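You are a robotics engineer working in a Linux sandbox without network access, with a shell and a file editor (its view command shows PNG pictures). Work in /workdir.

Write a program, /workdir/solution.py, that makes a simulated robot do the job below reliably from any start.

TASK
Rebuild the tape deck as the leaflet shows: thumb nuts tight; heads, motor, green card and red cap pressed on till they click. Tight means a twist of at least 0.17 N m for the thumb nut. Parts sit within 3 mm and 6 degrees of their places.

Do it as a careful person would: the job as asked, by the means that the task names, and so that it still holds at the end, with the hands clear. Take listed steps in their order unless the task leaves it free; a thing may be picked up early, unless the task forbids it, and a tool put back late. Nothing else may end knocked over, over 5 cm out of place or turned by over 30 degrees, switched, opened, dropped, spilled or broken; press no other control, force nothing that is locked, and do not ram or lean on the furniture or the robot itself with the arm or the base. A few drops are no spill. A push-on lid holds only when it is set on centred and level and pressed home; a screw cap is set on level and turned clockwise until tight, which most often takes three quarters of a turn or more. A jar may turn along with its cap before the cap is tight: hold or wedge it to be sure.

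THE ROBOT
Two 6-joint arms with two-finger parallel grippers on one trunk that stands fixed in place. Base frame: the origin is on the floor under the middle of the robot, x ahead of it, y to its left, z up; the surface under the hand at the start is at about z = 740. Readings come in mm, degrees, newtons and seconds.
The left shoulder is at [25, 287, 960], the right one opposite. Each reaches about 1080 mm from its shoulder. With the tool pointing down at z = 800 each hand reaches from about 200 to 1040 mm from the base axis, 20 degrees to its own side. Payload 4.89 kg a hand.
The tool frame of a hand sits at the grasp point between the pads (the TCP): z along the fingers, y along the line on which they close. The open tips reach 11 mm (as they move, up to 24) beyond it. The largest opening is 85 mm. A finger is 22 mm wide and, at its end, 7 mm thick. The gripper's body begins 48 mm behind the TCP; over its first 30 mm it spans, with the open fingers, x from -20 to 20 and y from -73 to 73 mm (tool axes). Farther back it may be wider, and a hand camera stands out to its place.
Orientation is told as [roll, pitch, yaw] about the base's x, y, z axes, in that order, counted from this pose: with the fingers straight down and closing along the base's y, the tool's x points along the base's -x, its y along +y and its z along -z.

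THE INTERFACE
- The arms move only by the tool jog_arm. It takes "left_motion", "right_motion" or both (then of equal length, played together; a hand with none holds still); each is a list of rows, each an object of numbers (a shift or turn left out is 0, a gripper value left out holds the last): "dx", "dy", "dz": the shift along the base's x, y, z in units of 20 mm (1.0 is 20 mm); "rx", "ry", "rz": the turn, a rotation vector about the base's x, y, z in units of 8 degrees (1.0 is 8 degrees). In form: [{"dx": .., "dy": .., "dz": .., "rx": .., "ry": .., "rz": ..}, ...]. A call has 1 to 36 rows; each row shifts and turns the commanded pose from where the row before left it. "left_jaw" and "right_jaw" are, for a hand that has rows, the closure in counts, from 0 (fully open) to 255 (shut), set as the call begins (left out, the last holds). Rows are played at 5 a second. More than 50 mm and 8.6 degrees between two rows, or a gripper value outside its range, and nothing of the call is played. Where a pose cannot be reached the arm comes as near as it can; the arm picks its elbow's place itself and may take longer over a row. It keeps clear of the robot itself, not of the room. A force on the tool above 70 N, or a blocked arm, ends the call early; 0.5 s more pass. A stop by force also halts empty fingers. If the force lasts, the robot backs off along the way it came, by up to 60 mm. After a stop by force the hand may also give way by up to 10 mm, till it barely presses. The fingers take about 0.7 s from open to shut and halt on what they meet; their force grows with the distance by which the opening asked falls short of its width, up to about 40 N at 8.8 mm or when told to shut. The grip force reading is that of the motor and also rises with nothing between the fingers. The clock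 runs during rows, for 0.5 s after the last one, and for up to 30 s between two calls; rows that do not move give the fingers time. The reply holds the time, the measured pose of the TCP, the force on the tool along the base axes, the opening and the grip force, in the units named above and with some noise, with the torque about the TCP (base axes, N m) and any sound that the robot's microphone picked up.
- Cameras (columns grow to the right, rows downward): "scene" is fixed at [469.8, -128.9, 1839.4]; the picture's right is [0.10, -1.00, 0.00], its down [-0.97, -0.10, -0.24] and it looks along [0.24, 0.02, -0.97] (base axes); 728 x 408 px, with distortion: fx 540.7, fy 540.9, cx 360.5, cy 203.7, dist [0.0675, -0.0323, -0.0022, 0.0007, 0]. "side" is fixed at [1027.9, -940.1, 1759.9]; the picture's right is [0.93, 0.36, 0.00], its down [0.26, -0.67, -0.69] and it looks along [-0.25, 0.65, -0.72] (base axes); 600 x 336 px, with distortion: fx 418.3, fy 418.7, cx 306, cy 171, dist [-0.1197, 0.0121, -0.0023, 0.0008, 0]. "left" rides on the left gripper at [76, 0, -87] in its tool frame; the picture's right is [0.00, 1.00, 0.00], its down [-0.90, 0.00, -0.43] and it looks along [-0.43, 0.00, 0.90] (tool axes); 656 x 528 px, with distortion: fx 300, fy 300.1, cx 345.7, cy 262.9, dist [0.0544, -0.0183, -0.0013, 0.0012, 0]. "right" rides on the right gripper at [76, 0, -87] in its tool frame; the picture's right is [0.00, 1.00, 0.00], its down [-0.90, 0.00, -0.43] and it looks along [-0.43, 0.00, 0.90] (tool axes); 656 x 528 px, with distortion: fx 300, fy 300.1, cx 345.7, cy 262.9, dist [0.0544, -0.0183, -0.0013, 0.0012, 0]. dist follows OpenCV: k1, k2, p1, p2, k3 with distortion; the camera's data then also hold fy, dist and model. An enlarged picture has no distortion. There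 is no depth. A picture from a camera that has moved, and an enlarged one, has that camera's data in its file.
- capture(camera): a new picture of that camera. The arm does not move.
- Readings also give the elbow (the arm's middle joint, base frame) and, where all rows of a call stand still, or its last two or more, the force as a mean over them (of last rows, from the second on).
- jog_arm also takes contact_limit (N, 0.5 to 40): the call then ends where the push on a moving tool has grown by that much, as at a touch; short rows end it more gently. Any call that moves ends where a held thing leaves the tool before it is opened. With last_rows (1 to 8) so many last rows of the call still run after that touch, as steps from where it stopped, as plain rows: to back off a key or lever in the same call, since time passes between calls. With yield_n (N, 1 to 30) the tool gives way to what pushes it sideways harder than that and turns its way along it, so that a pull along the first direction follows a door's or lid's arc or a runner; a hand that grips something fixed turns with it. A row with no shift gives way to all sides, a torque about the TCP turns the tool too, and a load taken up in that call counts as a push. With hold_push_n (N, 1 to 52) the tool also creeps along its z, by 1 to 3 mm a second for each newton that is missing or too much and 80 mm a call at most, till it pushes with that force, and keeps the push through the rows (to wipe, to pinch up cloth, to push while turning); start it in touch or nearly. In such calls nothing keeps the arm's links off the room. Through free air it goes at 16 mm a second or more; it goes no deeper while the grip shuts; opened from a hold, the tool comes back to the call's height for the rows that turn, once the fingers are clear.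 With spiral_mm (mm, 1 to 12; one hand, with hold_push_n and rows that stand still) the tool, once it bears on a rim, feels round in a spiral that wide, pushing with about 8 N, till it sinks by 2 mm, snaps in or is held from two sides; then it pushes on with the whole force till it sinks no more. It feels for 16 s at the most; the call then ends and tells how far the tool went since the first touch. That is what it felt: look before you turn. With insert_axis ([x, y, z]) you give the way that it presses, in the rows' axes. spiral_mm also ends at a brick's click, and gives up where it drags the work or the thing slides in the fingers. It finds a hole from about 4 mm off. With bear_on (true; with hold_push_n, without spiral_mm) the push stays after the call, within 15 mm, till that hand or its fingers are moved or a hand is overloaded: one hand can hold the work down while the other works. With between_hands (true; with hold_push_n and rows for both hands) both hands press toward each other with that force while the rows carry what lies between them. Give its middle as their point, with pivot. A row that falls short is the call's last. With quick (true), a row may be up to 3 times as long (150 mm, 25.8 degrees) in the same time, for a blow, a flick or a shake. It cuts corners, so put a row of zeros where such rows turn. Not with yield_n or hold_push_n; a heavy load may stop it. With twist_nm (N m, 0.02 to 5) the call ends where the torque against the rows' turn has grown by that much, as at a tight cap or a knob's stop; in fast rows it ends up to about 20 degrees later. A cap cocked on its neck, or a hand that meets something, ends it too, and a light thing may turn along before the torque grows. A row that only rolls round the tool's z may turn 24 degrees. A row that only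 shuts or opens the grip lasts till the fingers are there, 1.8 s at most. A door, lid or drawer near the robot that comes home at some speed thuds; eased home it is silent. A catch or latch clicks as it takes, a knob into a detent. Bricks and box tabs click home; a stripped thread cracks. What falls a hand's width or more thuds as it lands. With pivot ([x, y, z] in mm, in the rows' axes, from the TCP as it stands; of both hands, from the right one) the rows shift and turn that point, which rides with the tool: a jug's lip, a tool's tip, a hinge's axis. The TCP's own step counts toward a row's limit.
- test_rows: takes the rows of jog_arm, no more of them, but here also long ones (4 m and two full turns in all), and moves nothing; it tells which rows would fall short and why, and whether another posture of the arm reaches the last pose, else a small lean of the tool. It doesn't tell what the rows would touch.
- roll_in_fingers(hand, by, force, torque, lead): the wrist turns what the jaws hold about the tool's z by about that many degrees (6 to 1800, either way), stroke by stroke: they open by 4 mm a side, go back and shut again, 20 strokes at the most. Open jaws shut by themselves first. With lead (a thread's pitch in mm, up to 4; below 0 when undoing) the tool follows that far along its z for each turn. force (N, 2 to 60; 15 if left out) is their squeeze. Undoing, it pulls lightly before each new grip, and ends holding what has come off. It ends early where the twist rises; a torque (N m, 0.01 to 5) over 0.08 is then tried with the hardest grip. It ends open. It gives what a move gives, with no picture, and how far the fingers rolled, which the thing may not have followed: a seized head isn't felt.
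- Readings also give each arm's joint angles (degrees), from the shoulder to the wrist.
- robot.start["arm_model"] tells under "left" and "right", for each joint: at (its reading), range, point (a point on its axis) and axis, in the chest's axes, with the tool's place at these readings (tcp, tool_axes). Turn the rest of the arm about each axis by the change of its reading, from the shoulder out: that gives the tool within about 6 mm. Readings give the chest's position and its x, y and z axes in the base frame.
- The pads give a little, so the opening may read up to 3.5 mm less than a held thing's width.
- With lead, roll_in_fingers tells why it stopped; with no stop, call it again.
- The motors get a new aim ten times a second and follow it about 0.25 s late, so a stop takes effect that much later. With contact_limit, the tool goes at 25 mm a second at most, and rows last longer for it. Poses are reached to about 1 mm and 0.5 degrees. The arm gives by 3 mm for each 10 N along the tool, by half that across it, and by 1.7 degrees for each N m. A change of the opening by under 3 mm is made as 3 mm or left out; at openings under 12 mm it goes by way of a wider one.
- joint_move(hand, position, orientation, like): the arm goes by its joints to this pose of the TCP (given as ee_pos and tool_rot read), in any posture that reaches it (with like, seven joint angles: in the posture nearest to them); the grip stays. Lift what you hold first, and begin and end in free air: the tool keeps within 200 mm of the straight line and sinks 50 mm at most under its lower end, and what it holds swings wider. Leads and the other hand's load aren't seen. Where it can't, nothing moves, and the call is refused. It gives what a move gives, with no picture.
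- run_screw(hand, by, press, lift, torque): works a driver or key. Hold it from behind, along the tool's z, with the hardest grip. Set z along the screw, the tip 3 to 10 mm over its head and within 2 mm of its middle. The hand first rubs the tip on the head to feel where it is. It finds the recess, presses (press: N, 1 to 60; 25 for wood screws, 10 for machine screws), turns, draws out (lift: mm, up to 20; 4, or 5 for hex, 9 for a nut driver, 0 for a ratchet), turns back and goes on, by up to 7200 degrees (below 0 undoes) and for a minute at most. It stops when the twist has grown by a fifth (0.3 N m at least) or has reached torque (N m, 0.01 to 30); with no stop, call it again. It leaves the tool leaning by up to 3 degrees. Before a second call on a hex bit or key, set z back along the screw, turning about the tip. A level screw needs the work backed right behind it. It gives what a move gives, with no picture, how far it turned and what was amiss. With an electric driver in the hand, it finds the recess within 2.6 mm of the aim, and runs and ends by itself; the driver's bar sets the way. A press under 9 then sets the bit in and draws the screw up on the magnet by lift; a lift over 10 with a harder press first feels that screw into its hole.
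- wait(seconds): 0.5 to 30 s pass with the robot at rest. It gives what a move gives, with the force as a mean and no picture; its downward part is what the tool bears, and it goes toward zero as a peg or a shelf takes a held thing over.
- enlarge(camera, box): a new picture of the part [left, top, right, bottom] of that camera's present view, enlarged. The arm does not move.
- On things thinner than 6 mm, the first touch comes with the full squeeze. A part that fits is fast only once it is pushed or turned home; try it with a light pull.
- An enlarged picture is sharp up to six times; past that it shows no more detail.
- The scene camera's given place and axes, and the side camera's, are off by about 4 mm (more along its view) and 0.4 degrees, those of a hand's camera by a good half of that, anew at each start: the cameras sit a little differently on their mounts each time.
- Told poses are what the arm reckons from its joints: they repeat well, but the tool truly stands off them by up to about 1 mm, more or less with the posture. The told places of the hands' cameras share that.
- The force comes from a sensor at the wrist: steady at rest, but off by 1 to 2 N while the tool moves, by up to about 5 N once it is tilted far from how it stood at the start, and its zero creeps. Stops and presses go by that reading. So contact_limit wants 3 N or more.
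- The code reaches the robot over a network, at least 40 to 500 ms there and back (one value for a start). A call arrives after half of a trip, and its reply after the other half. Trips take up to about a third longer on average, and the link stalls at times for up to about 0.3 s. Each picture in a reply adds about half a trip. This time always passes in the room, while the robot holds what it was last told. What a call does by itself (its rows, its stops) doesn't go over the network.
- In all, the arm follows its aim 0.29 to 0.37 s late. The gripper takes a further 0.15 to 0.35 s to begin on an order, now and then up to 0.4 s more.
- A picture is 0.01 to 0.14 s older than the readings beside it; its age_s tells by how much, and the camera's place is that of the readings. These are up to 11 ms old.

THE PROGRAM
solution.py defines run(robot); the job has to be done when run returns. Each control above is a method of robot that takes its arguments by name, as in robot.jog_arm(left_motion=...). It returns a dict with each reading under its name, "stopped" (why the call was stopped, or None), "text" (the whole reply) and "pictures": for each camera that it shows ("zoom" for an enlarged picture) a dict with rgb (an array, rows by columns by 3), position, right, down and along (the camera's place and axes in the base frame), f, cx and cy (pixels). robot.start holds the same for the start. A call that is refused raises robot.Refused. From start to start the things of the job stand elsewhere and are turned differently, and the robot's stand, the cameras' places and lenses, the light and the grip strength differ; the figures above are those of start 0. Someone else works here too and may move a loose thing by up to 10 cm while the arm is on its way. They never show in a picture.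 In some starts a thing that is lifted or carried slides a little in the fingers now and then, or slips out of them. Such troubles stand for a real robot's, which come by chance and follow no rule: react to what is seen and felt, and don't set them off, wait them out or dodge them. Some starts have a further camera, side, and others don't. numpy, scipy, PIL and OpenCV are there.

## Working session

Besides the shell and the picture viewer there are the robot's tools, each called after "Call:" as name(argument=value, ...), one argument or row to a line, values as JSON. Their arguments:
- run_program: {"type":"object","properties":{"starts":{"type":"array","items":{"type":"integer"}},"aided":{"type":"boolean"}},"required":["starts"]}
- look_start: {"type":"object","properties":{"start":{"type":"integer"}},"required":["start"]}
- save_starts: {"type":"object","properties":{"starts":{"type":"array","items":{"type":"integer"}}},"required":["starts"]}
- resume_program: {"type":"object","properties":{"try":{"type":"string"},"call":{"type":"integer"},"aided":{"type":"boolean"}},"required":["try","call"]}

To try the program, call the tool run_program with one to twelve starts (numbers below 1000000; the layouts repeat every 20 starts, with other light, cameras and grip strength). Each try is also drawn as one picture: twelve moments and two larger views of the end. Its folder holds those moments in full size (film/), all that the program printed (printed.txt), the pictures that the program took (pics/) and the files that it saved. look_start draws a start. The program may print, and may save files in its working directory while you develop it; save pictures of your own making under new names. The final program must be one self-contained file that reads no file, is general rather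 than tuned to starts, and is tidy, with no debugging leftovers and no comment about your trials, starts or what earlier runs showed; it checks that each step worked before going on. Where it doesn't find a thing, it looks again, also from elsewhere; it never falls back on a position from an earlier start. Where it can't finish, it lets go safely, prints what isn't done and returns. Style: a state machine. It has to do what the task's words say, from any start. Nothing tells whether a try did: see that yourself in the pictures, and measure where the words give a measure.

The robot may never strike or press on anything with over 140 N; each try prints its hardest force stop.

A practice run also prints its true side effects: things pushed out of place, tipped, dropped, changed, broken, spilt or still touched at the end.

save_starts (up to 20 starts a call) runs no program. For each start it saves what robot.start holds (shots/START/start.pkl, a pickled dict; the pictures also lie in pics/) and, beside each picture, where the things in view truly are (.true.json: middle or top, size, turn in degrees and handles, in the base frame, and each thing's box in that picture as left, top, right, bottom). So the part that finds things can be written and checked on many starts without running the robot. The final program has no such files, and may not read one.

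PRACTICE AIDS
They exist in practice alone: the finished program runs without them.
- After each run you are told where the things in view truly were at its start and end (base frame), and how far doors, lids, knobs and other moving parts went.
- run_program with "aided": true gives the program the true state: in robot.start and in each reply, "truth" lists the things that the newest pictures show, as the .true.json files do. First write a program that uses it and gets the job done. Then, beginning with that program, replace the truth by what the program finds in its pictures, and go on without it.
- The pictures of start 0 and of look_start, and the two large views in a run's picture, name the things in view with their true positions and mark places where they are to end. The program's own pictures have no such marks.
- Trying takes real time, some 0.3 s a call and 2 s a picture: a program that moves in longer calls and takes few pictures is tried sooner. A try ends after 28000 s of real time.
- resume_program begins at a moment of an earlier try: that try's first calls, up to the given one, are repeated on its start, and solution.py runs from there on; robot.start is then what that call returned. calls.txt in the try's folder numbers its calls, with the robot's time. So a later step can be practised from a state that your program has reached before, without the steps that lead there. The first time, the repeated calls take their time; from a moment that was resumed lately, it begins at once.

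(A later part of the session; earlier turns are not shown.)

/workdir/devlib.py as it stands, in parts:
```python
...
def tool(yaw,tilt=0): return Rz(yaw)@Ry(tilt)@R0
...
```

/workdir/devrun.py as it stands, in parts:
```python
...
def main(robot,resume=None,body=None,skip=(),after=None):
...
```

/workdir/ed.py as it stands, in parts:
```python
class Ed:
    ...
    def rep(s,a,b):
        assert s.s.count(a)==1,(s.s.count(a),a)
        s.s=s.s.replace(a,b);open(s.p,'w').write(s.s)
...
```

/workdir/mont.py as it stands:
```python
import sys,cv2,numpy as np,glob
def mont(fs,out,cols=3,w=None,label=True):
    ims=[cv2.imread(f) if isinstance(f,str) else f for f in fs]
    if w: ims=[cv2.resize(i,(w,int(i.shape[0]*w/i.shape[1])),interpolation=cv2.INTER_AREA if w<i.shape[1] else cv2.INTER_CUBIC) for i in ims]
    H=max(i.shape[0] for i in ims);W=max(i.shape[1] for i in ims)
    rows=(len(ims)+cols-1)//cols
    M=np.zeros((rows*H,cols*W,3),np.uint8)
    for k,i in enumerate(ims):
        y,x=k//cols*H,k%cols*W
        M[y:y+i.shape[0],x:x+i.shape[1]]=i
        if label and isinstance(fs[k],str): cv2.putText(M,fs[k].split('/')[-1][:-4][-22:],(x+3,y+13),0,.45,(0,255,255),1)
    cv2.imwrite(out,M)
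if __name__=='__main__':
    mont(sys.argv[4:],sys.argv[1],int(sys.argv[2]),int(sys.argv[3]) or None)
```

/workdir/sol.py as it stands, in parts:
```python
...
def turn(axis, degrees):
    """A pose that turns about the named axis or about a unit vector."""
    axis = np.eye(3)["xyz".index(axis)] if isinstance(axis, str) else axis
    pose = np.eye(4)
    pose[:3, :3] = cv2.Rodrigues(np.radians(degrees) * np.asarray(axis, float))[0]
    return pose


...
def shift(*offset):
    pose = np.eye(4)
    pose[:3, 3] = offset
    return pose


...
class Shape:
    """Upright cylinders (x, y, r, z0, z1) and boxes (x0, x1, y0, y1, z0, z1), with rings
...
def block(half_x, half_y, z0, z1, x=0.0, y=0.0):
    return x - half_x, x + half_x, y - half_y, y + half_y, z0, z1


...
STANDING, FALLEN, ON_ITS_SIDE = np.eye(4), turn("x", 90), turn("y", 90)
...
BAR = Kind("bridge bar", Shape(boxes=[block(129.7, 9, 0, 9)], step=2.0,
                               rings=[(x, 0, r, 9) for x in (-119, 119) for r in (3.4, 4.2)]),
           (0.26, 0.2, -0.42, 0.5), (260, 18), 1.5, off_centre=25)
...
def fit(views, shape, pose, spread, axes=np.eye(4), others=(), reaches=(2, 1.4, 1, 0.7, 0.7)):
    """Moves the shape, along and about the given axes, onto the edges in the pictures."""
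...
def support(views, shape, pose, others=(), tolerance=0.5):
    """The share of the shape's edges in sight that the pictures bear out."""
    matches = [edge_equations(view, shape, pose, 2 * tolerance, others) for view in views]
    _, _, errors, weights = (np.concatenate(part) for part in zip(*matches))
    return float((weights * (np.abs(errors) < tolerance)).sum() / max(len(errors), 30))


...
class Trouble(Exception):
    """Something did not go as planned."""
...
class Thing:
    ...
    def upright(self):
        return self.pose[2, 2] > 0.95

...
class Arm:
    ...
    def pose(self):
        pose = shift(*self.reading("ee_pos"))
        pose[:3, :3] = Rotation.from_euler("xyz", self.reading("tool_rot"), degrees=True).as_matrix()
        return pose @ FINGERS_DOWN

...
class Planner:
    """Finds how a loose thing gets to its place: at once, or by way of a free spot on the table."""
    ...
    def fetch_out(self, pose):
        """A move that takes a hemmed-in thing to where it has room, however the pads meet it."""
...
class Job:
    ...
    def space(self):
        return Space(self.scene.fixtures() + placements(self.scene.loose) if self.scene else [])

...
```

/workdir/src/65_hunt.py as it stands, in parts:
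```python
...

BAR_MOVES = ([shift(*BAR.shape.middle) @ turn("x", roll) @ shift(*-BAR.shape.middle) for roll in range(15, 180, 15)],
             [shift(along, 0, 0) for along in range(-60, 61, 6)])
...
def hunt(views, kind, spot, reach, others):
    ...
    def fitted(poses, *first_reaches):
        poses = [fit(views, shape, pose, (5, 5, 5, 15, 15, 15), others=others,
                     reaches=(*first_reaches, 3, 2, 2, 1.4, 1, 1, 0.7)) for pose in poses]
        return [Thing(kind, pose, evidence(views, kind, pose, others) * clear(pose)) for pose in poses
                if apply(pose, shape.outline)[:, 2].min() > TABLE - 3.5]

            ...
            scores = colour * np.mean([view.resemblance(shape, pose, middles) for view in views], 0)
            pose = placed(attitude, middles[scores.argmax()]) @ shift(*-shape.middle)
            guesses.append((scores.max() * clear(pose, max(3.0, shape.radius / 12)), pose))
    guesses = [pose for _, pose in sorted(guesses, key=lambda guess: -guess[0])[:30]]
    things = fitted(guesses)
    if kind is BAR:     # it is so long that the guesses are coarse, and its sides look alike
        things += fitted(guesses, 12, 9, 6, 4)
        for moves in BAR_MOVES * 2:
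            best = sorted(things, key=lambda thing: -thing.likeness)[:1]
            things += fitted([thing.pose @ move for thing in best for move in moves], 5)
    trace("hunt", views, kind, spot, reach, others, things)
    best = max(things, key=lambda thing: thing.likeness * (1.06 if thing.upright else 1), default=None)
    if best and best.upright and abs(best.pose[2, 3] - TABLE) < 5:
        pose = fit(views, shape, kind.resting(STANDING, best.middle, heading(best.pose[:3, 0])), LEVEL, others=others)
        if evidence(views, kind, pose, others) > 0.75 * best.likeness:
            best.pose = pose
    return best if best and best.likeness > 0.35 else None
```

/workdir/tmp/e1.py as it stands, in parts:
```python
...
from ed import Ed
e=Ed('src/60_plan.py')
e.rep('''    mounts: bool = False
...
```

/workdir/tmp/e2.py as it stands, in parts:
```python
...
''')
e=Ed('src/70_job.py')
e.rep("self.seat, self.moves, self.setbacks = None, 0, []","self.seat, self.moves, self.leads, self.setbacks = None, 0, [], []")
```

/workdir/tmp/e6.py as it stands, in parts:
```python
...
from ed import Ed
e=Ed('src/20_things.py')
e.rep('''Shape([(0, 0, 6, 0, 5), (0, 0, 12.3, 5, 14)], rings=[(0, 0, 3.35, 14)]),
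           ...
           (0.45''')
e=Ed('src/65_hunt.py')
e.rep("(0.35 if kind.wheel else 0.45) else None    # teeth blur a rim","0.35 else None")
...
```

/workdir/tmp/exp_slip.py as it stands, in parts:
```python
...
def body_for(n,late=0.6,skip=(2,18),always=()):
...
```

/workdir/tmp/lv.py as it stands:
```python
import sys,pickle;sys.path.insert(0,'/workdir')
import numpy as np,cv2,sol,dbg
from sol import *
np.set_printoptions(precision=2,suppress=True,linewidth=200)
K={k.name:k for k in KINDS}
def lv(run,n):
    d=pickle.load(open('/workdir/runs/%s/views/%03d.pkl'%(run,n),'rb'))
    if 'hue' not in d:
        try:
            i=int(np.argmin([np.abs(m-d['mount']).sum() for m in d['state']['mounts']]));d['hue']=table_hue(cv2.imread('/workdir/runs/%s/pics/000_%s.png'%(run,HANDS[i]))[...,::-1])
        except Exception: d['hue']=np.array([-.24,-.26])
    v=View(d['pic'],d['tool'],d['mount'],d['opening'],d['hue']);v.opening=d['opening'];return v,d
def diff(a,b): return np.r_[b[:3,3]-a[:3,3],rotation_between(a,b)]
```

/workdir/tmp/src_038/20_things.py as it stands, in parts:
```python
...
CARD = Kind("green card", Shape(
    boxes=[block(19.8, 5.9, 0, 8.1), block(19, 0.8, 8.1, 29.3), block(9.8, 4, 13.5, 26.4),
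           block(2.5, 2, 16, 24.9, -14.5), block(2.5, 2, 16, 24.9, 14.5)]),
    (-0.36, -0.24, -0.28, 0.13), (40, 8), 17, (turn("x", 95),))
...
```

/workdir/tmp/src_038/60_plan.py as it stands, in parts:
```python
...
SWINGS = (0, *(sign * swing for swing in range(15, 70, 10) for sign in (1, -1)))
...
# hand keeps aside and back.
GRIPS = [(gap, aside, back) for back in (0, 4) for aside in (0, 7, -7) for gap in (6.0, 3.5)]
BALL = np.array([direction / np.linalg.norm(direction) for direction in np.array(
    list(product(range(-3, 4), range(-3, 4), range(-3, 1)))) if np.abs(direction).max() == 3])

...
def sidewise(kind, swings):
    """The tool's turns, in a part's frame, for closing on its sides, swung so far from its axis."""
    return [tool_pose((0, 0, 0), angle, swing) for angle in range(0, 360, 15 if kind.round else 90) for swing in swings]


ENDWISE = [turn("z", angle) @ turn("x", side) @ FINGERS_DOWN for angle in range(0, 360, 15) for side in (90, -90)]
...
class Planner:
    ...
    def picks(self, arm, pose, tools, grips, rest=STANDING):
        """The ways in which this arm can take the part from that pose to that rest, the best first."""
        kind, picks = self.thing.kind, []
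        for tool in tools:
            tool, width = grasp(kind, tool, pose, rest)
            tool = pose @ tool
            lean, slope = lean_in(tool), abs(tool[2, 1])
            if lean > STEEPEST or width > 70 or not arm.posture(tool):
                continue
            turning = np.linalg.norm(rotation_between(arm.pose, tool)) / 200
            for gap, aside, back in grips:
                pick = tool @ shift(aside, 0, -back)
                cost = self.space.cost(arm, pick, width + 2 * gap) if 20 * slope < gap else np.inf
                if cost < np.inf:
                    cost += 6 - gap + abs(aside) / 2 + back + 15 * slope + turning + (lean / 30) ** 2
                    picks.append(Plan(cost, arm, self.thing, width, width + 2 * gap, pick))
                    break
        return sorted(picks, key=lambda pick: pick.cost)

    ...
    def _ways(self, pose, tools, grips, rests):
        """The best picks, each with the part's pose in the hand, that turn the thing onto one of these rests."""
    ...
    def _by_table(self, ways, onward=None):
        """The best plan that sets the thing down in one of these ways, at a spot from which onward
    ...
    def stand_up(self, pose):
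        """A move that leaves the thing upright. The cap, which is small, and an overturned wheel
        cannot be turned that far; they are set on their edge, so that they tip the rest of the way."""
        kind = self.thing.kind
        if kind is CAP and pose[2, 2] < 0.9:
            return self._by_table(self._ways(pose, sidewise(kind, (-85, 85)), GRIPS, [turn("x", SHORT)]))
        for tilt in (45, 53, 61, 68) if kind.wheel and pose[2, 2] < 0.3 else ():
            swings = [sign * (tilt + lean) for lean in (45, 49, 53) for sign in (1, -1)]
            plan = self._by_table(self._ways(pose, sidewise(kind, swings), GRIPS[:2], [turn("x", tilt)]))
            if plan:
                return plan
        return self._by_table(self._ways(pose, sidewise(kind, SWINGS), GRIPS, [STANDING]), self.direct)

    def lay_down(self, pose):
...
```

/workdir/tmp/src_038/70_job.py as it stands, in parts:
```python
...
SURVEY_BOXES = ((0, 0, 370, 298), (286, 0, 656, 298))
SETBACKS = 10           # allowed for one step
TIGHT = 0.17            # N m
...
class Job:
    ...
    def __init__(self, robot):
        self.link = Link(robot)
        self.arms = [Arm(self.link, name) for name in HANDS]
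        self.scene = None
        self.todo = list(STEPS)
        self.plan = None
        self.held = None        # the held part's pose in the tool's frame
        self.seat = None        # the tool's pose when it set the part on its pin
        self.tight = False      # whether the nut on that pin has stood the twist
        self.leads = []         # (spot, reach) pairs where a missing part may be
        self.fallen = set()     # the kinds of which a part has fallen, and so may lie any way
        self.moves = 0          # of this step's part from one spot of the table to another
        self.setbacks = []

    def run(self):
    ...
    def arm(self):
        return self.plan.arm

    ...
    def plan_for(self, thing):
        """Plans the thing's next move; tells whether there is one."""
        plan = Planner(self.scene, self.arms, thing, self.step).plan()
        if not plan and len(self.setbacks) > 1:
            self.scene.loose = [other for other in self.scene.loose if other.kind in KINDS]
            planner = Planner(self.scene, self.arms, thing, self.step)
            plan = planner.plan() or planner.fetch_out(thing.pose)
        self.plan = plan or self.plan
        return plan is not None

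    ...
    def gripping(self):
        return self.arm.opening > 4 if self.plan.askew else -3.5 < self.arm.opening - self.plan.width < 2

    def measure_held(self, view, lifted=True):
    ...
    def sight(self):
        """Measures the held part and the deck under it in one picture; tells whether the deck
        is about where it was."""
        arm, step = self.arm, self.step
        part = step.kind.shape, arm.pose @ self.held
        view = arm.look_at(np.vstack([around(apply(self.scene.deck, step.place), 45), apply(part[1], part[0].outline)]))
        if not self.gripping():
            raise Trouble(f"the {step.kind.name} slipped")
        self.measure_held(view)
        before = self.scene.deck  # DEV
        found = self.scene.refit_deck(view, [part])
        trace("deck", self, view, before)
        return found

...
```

```bash
cd /workdir && python - <<'EOF'
from ed import Ed
e=Ed('src/65_hunt.py')
e.rep('''for roll in range(15, 180, 15)],''','''for roll in range(15, 360, 15)],''')
e.rep('''            best = sorted(things, key=lambda thing: -thing.likeness)[:1]
            things += fitted([thing.pose @ move for thing in best for move in moves], 5)
''','''            best = sorted(things, key=lambda thing: -thing.likeness)[:1]
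            poses = [thing.pose @ move for thing in best for move in moves]
            things += fitted([pose for pose in poses if pose[2, 2] > -0.15], 5)
''')
e=Ed('src/60_plan.py')
e.rep('''for gap in (6.0, 3.5)]
BALL''','''for gap in (6.0, 3.5)]
BAR_GRIPS = [(gap, aside, back) for back in (0, 3) for aside in (0, -12, 12, -24, 24, 36) for gap in (6, 3.5, 10, 15)]
BALL''')
e.rep('''            for gap, aside, back in grips:
                pick = tool @ shift(aside, 0, -back)
                cost = self.space.cost(arm, pick, width + 2 * gap) if 20 * slope < gap else np.inf
                if cost < np.inf:
                    cost += 6 - gap + abs(aside) / 2''','''            across = pose[:3, 0] * np.sign(pose[:3, 0] @ tool[:3, 0]) if kind is BAR else tool[:3, 0]
            for gap, aside, back in grips:
                pick = shift(*aside * across) @ tool @ shift(0, 0, -back)
                cost = self.space.cost(arm, pick, width + 2 * gap) if 20 * slope < gap else np.inf
                if cost < np.inf:
                    cost += abs(6 - gap) + abs(aside) / 2''')
e.rep('''        """A move that leaves the thing upright. The cap, which is small, and an overturned wheel
        cannot be turned that far; they are set on their edge, so that they tip the rest of the way."""
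        kind = self.thing.kind
''','''        """A move that leaves the thing upright. The small cap, an overturned wheel and the bar from
        its narrow side cannot be turned that far; they are set on an edge, and tip the rest of the way."""
        kind = self.thing.kind
        if kind is BAR and pose[2, 2] < 0.7:
            grips = [(gap, aside, 9) for gap, aside, back in BAR_GRIPS if not back]
            return self._by_table(self._ways(pose, ENDWISE, grips, [turn("x", 50), turn("x", -50)]))
''')
e.rep('''        return self._by_table(self._ways(pose, sidewise(kind, SWINGS), GRIPS, [STANDING]), self.direct)
''','''        grips = BAR_GRIPS if kind is BAR else GRIPS
        return self._by_table(self._ways(pose, sidewise(kind, SWINGS), grips, [STANDING]), self.direct)
''')
EOF
sh build.sh
(PLAN=1 python tmp/t_hunt.py 037_start118:203 038_start100:211,237 038_start102:189,207 038_start107:214 > tmp/h1.txt 2>&1 &
PLAN=1 python tmp/t_hunt.py 038_start110:183 038_start113:200 038_start116:200,218 038_start118:236 038_start105:203 > tmp/h2.txt 2>&1; wait); cat tmp/h1.txt tmp/h2.txt
```

```text
18 203 bridge bar 18s [587. -70. 777.] [-0.25 -0.13  0.96] 0.86 | [594. -74. 778.] [-0.25 -0.13  0.96] 0.75 
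      r 9.8 w18 (565,-62,796 y-26 l16)>(733,-465,767 y-30 l25) 0s
      ok
00 211 bridge bar 18s [ 697. -162.  766.] [ 0.02 -0.23  0.97] 0.77 | [ 703. -166.  764.] [ 0.02 -0.23  0.97] 0.65 
      r 4.8 w18 (678,-152,789 y-36 l9)>(775,-350,765 y-0 l-0) 0s
      ok
00 237 bridge bar 16s [ 778. -221.  748.] [ 0.02  1.   -0.01] 0.78 | [ 778. -221.  748.] [-0.02 -1.    0.01] 0.77 
      r 12.3 w9 (753,-220,775 y-1 l-0)>(770,-352,770 y-30 l-0) 0s
      NONE
02 189 bridge bar 18s [631. -38. 773.] [-0.22  0.06  0.97] 0.81 | [638. -40. 775.] [-0.22  0.06  0.97] 0.70 
      r 3.7 w18 (608,-30,790 y-20 l2)>(632,-440,767 y-30 l15) 0s
      ok
02 207 bridge bar 19s [ 698. -204.  749.] [ 0.05  1.   -0.01] 0.80 | [ 698. -204.  749.] [-0.05 -1.    0.01] 0.78 
      r 17.7 w9 (673,-202,775 y-3 l-0)>(620,-452,770 y-30 l-0) 0s
      NONE
07 214 bridge bar 16s [583.  37. 772.] [0.14 0.99 0.01] 0.85 | [583.  37. 772.] [-0.14 -0.99 -0.01] 0.82 
      l 12.9 w9 (558,40,798 y-8 l0)>(750,283,770 y-0 l-0) 0s
      NONE
10 183 bridge bar 19s [750.  16. 824.] [ 0.01 -0.01  1.  ] 0.88 | [755.  21. 824.] [ 0.01 -0.    1.  ] 0.79 
      l 2.6 w18 (734,-3,845 y49 l0)>(700,300,765 y0 l-0) 0s
      ok
13 200 bridge bar 19s [854. -62. 761.] [ 0.27 -0.    0.96] 0.76 | [850. -69. 762.] [ 0.27 -0.    0.96] 0.75 
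      r 7.7 w18 (847,-89,786 y59 l-18)>(724,260,767 y30 l-25) 0s
      ok
16 200 bridge bar 20s [558. -64. 772.] [-0.18 -0.13  0.98] 0.81 | [566. -62. 774.] [-0.18 -0.1   0.98] 0.69 
      l 3.8 w18 (535,-72,790 y17 l3)>(605,225,767 y0 l15) 0s
      ok
16 218 bridge bar 20s [693.  37. 769.] [-0.21  0.45  0.87] 0.81 | [688.  32. 771.] [-0.2   0.45  0.87] 0.70 
      l 15.7 w18 (711,66,784 y-146 l-23)>(645,225,767 y-0 l-15) 0s
      ok
18 236 bridge bar 16s [603. -62. 780.] [ 0.26 -0.96 -0.04] 0.87 | [603. -62. 780.] [-0.26  0.96  0.04] 0.86 
      l 15.8 w9 (628,-57,805 y-165 l-1)>(825,283,770 y-0 l-0) 0s
      NONE
05 203 bridge bar 18s [ 575. -119.  749.] [ 0.99  0.1  -0.01] 0.73 | [ 575. -119.  749.] [-0.99 -0.1   0.01] 0.72 
      r 14.1 w9 (578,-144,776 y96 l-0)>(750,-433,770 y0 l-0) 0s
      NONE
```

```bash
cd /workdir && python mont.py tmp/m.jpg 3 520 runs/038_start118/dbg/12[234]_hunt.jpg runs/038_start118/dbg/145_held*.jpg runs/038_start118/dbg/150_held*.jpg runs/038_start118/dbg/155_held*.jpg; grep -h -B1 'gripped' runs/03*/log.txt | grep -A1 'w29' | grep gripped | cut -c1-50 | sort | uniq -c
```

```text
      1    gripped open 29.3 grip 29 F [-1.4, 0.9, 3.1] M 
      1    gripped open 31.7 grip 32 F [-0.3, -0.7, 3.2] M
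      1    gripped open 32.0 grip 31 F [-0.4, -0.4, 0.4] M
      1    gripped open 32.0 grip 32 F [-0.1, -0.3, 0.3] M
      1    gripped open 32.0 grip 32 F [-0.3, 0.0, 0.5] M 
      1    gripped open 32.0 grip 32 F [-0.7, -0.1, 0.1] M
      1    gripped open 32.1 grip 29 F [-0.2, -0.2, 1.6] M
      1    gripped open 32.1 grip 29 F [0.1, -0.1, 0.6] M 
```

View /workdir/tmp/m.jpg

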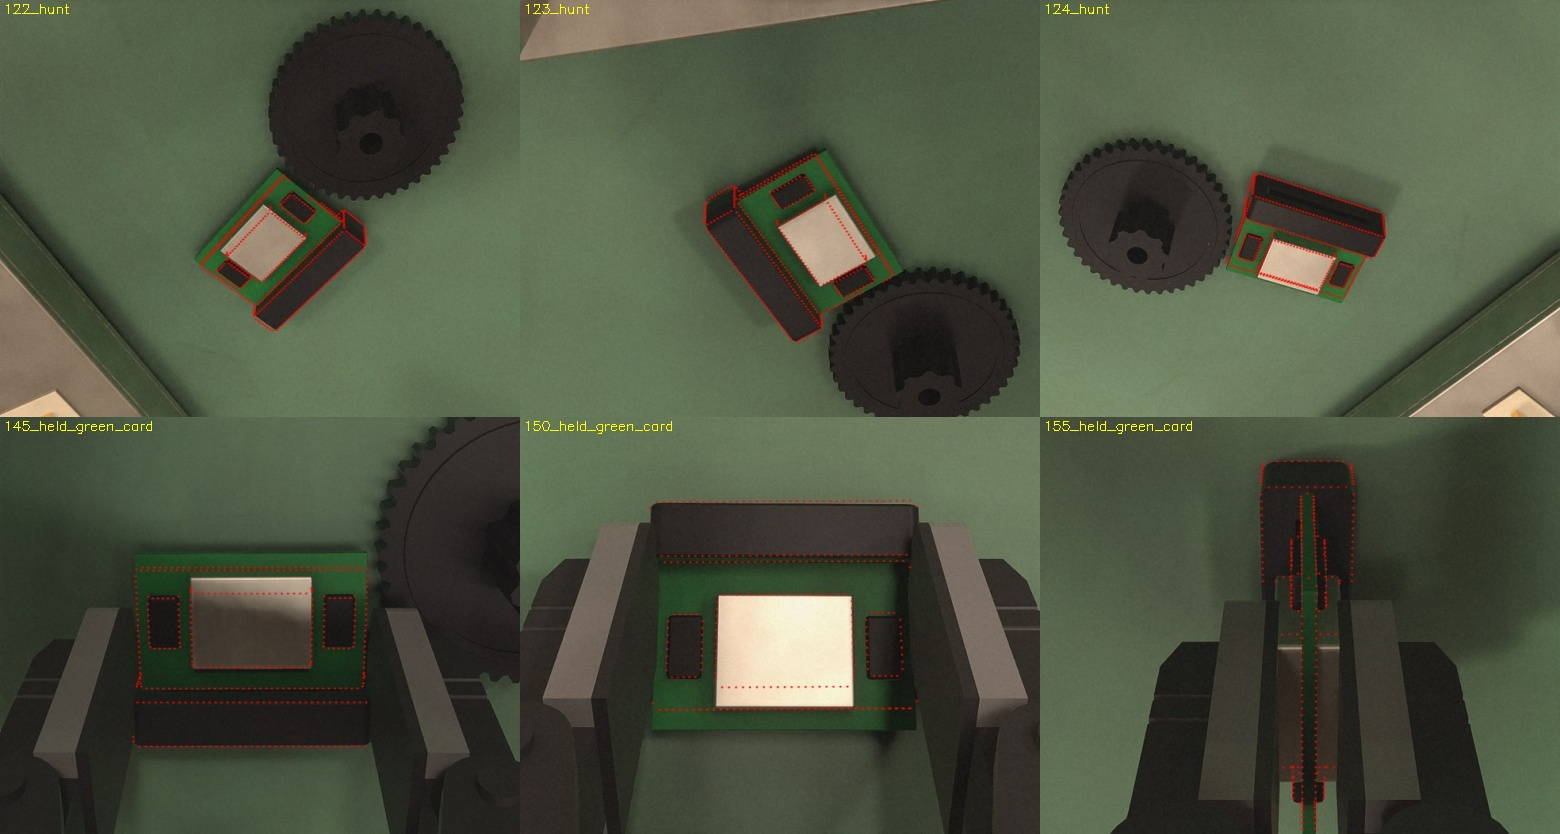

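```bash
cd /workdir && cat > tmp/fit_card.py <<'EOF'
import sys,glob;sys.path.insert(0,'/workdir/tmp')
from lv import *
V=[]
for run in ['038_start118','037_start116','037_start120','037_start122','038_start110']:
    for f in sorted(glob.glob('/workdir/runs/%s/dbg/*held_green*'%run)):
        v,d=lv(run,int(f.split('/')[-1][:3]));V.append((v,v.tool@d['held']))
print(len(V))
def shape(p):
    top,c0,c1,ch,k0,k1,kh=p
    return Shape(boxes=[block(19.8,5.9,0,8.1),block(19,.8,8.1,top),block(9.8,ch,c0,c1),block(2.5,kh,k0,k1,-14.5),block(2.5,kh,k0,k1,14.5)])
def score(p):
    s=shape(p);r=[]
    for v,pose in V:
        q=fit([v],s,pose,(1,1,1,.3,.3,.3),reaches=(1.4,1,.7));r.append(support([v],s,q,tolerance=.3))
    return np.mean(r)
print('old',score([29.3,13.5,26.4,4,16,24.9,2]))
p=[32,13.5,29,4,16,24.9,2];best=score(p);print(best)
for step in (.5,.25):
  for i in range(len(p)):
    for sg in (1,-1):
        while True:
            q=list(p);q[i]+=sg*step;s=score(q)
            if s<=best: break
            p,best=q,s
  print(p,best,flush=True)
EOF
python tmp/fit_card.py
```

```text
37
old 0.7357148012599429
0.8605211973190308
[32, 13.5, 29, 4, 16, 24.9, 2] 0.8605211973190308
[32, 13.25, 29, 3.75, 16.25, 24.9, 2] 0.8759796716071464
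```

```bash
cd /workdir && python - <<'EOF'
from ed import Ed
e=Ed('src/20_things.py')
e.rep('''block(19, 0.8, 8.1, 29.3), block(9.8, 4, 13.5, 26.4),
           block(2.5, 2, 16, 24.9, -14.5), block(2.5, 2, 16, 24.9, 14.5)]),''','''block(19, 0.8, 8.1, 32), block(9.8, 3.8, 13.3, 29),
           block(2.5, 2, 16.2, 24.9, -14.5), block(2.5, 2, 16.2, 24.9, 14.5)]),''')
e=Ed('src/70_job.py')
e.rep('SETBACKS = 10 ','SETBACKS = 15 ')
e.rep('''        self.moves = 0          # of this step's part from one spot of the table to another
''','''        self.moves = 0          # of this step's part from one spot of the table to another
        self.misses = 0         # of the fingers, since they last took hold
''')
e.rep('''        """Plans the thing's next move; tells whether there is one."""
        plan = Planner(self.scene, self.arms, thing, self.step).plan()
''','''        """Plans the thing's next move; tells whether there is one. After two misses the thing is
        taken in whatever way the pads meet it."""
        planner = Planner(self.scene, self.arms, thing, self.step)
        plan = (self.misses % 3 == 2 and planner.fetch_out(thing.pose)) or planner.plan()
''')
e.rep('''        return self.arm.opening > 4 if self.plan.askew else -3.5 < self.arm.opening - self.plan.width < 2
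''','''        if self.plan.askew:
            return self.arm.opening > 4
        return -3.5 < self.arm.opening - self.plan.width < (2 if self.plan.mounts else 3.5)
''')
e.rep('''        if not self.gripping():
            raise Trouble(f"the fingers missed the {plan.thing.kind.name}")
        self.leads.pop()
''','''        self.misses = 0 if self.gripping() else self.misses + 1
        if self.misses:
            raise Trouble(f"the fingers missed the {plan.thing.kind.name}")
        self.leads.pop()
''')
e.rep('''            self.held = None
            self.fallen.add(self.step.kind)
''','''            self.held, self.moves = None, 0
            self.fallen.add(self.step.kind)
''')
EOF
sh build.sh; cat tmp/t_plans.py | head -40; timeout 570 python tmp/t_plans.py sol 2>&1 | tail -30
```

```text
"""plans for every part of recorded scenes: python tmp/t_plans.py module"""
import sys,time,pickle,glob,importlib;sys.path[:0]=['/workdir','/workdir/tmp']
sys.modules['sol']=importlib.import_module(sys.argv[1])
import devrun
from sol import *
from reach import arms
class J: pass
seen=set()
for d in sorted(glob.glob('/workdir/runs/03[46]*')+glob.glob('/workdir/runs/02[078]*')+glob.glob('/workdir/runs/031*')+glob.glob('/workdir/runs/019*'),reverse=True):
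    s=int(d.split('start')[1])%20;cks=sorted(glob.glob(d+'/ck/*.pkl'),key=lambda f:int(f.split('/')[-1][:-4]))
    if s in seen or not cks: continue
    seen.add(s);j=J();j.arms=arms(s)
    try: devrun.restore(j,pickle.load(open(cks[0],'rb')))
    except Exception as x: print(d,x);continue
    sc=j.scene;out=[];t0=time.time()
    for st in STEPS:
        ts=[t for t in sc.loose if t.kind is st.kind]
        if not ts: out.append('?');sc.mounted.append(st);continue
        t=ts[0];tot=0;n=0
        for n in range(1,5):
            p=Planner(sc,j.arms,t,st).plan()
            if p is None: tot=np.inf;break
            tot+=p.cost
            if p.mounts: break
            g=p.put@inverse(p.pick)@t.pose
            if st.kind is CAP: g=CAP.resting(STANDING,g[:2,3],0)
            sc.loose.remove(t);t=Thing(st.kind,g,1);sc.loose.append(t)
        out.append('%d:%.0f'%(n,tot));sc.loose.remove(t);sc.mounted.append(st)
    print('%2d'%s,' '.join(out),'%.0fs'%(time.time()-t0),flush=True)
12 1:1 1:0 1:1 1:0 1:1 1:0 2:8 2:6 1:3 2:10 2:6 1:0 1:1 1:0 1:3 1:1 1:1 2:4 1:1 2s
11 1:1 2:4 2:6 1:0 1:2 1:1 2:9 2:6 1:3 2:9 2:8 1:0 1:1 1:0 1:3 2:5 1:3 1:0 1:0 2s
 9 1:2 ? 1:1 1:2 1:1 1:2 2:8 2:7 1:5 2:9 2:6 1:1 1:0 1:1 2:7 1:1 1:2 1:1 2:5 2s
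 8 1:0 1:1 1:0 1:0 1:2 1:0 2:9 2:6 1:2 2:10 2:7 1:0 1:1 1:0 1:2 1:0 1:1 1:3 1:0 1s
 7 1:0 1:0 1:0 1:1 1:3 1:2 2:9 2:8 1:3 2:10 2:8 1:0 1:1 1:0 1:0 1:1 1:4 1:0 1:1 1s
 6 1:0 1:0 1:0 1:0 1:1 1:0 3:10 2:6 1:3 2:9 2:7 1:0 1:0 1:0 1:3 1:0 1:1 1:0 1:0 1s
14 2:3 1:1 1:1 1:1 1:1 1:1 2:9 2:7 2:8 2:12 2:7 2:5 1:1 2:4 1:3 1:3 1:2 2:6 1:1 5s
13 1:0 1:0 1:1 1:1 1:1 1:0 2:8 2:6 1:3 2:10 2:6 1:0 1:1 1:1 1:4 1:1 1:2 1:2 1:0 1s
10 1:0 1:0 1:1 1:1 1:1 1:1 2:9 2:6 1:3 2:10 2:6 1:1 1:1 1:0 1:3 1:0 1:1 1:1 1:0 1s
 4 2:3 1:0 1:1 1:0 1:1 1:0 2:8 2:8 1:2 2:9 2:7 1:1 1:2 2:3 1:3 1:1 1:1 1:2 1:0 2s
16 1:0 1:1 1:0 1:0 1:1 1:1 2:8 2:7 1:2 2:9 2:6 1:1 1:1 1:0 1:2 1:1 1:2 1:0 1:1 1s
15 1:3 1:0 1:2 2:4 1:1 1:1 2:9 2:7 1:3 2:11 2:7 1:0 1:1 1:0 1:3 1:2 1:2 1:2 2:5 2s
 5 1:0 1:0 1:1 1:0 1:3 1:0 2:9 2:9 1:2 2:11 2:8 1:1 1:1 1:1 1:3 1:0 1:1 1:0 1:0 1s
 3 1:1 2:3 1:3 1:1 2:3 1:1 2:20 2:6 1:1 2:10 2:8 1:0 1:3 1:2 1:3 1:0 1:3 2:4 1:2 3s
 2 1:1 1:0 1:0 1:1 1:0 1:0 2:8 3:7 1:2 2:10 2:7 1:0 1:0 1:1 1:2 1:0 1:1 1:2 1:0 2s
 1 2:13 1:1 2:3 1:0 1:1 2:5 2:8 2:12 2:8 2:11 2:6 2:6 1:0 1:0 2:7 2:3 1:3 2:5 1:3 14s
 0 1:2 1:1 1:2 1:0 2:7 1:2 2:9 2:9 1:2 3:15 2:6 2:3 1:0 1:1 1:1 1:1 1:1 1:1 1:0 3s
19 1:1 1:0 1:0 1:1 1:1 1:inf 2:9 2:6 1:2 2:9 2:6 1:0 1:1 1:0 1:2 1:0 1:1 1:1 1:0 2s
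18 1:0 1:0 1:0 1:0 1:0 1:1 2:9 2:6 1:2 3:12 2:18 1:0 1:1 1:0 1:2 1:0 1:2 1:0 1:0 1s
17 1:0 1:0 1:0 1:1 1:1 1:1 3:9 2:7 1:2 2:10 2:6 2:7 1:0 1:0 1:2 1:0 1:1 1:2 1:0 2s
```

```bash
cd /workdir && cat solution.py | head -3; cat > solution.py <<'EOF'
import sys; sys.path[:0]=['/workdir','/workdir/tmp']
import devrun, exp_slip, sol
sol.SETBACKS=22
def run(robot): devrun.main(robot, body=exp_slip.body_for(0,late=0.85,skip=(2,3,4,5,6,7,8,10,14,15,17,18),always=(9,9,16,16,16,16,16,16)))
EOF
```

```text
"""Rebuilds the tape deck that the leaflet shows.

The hand cameras survey the table. Every thing is located by fitting the edges of a small 3-D
```

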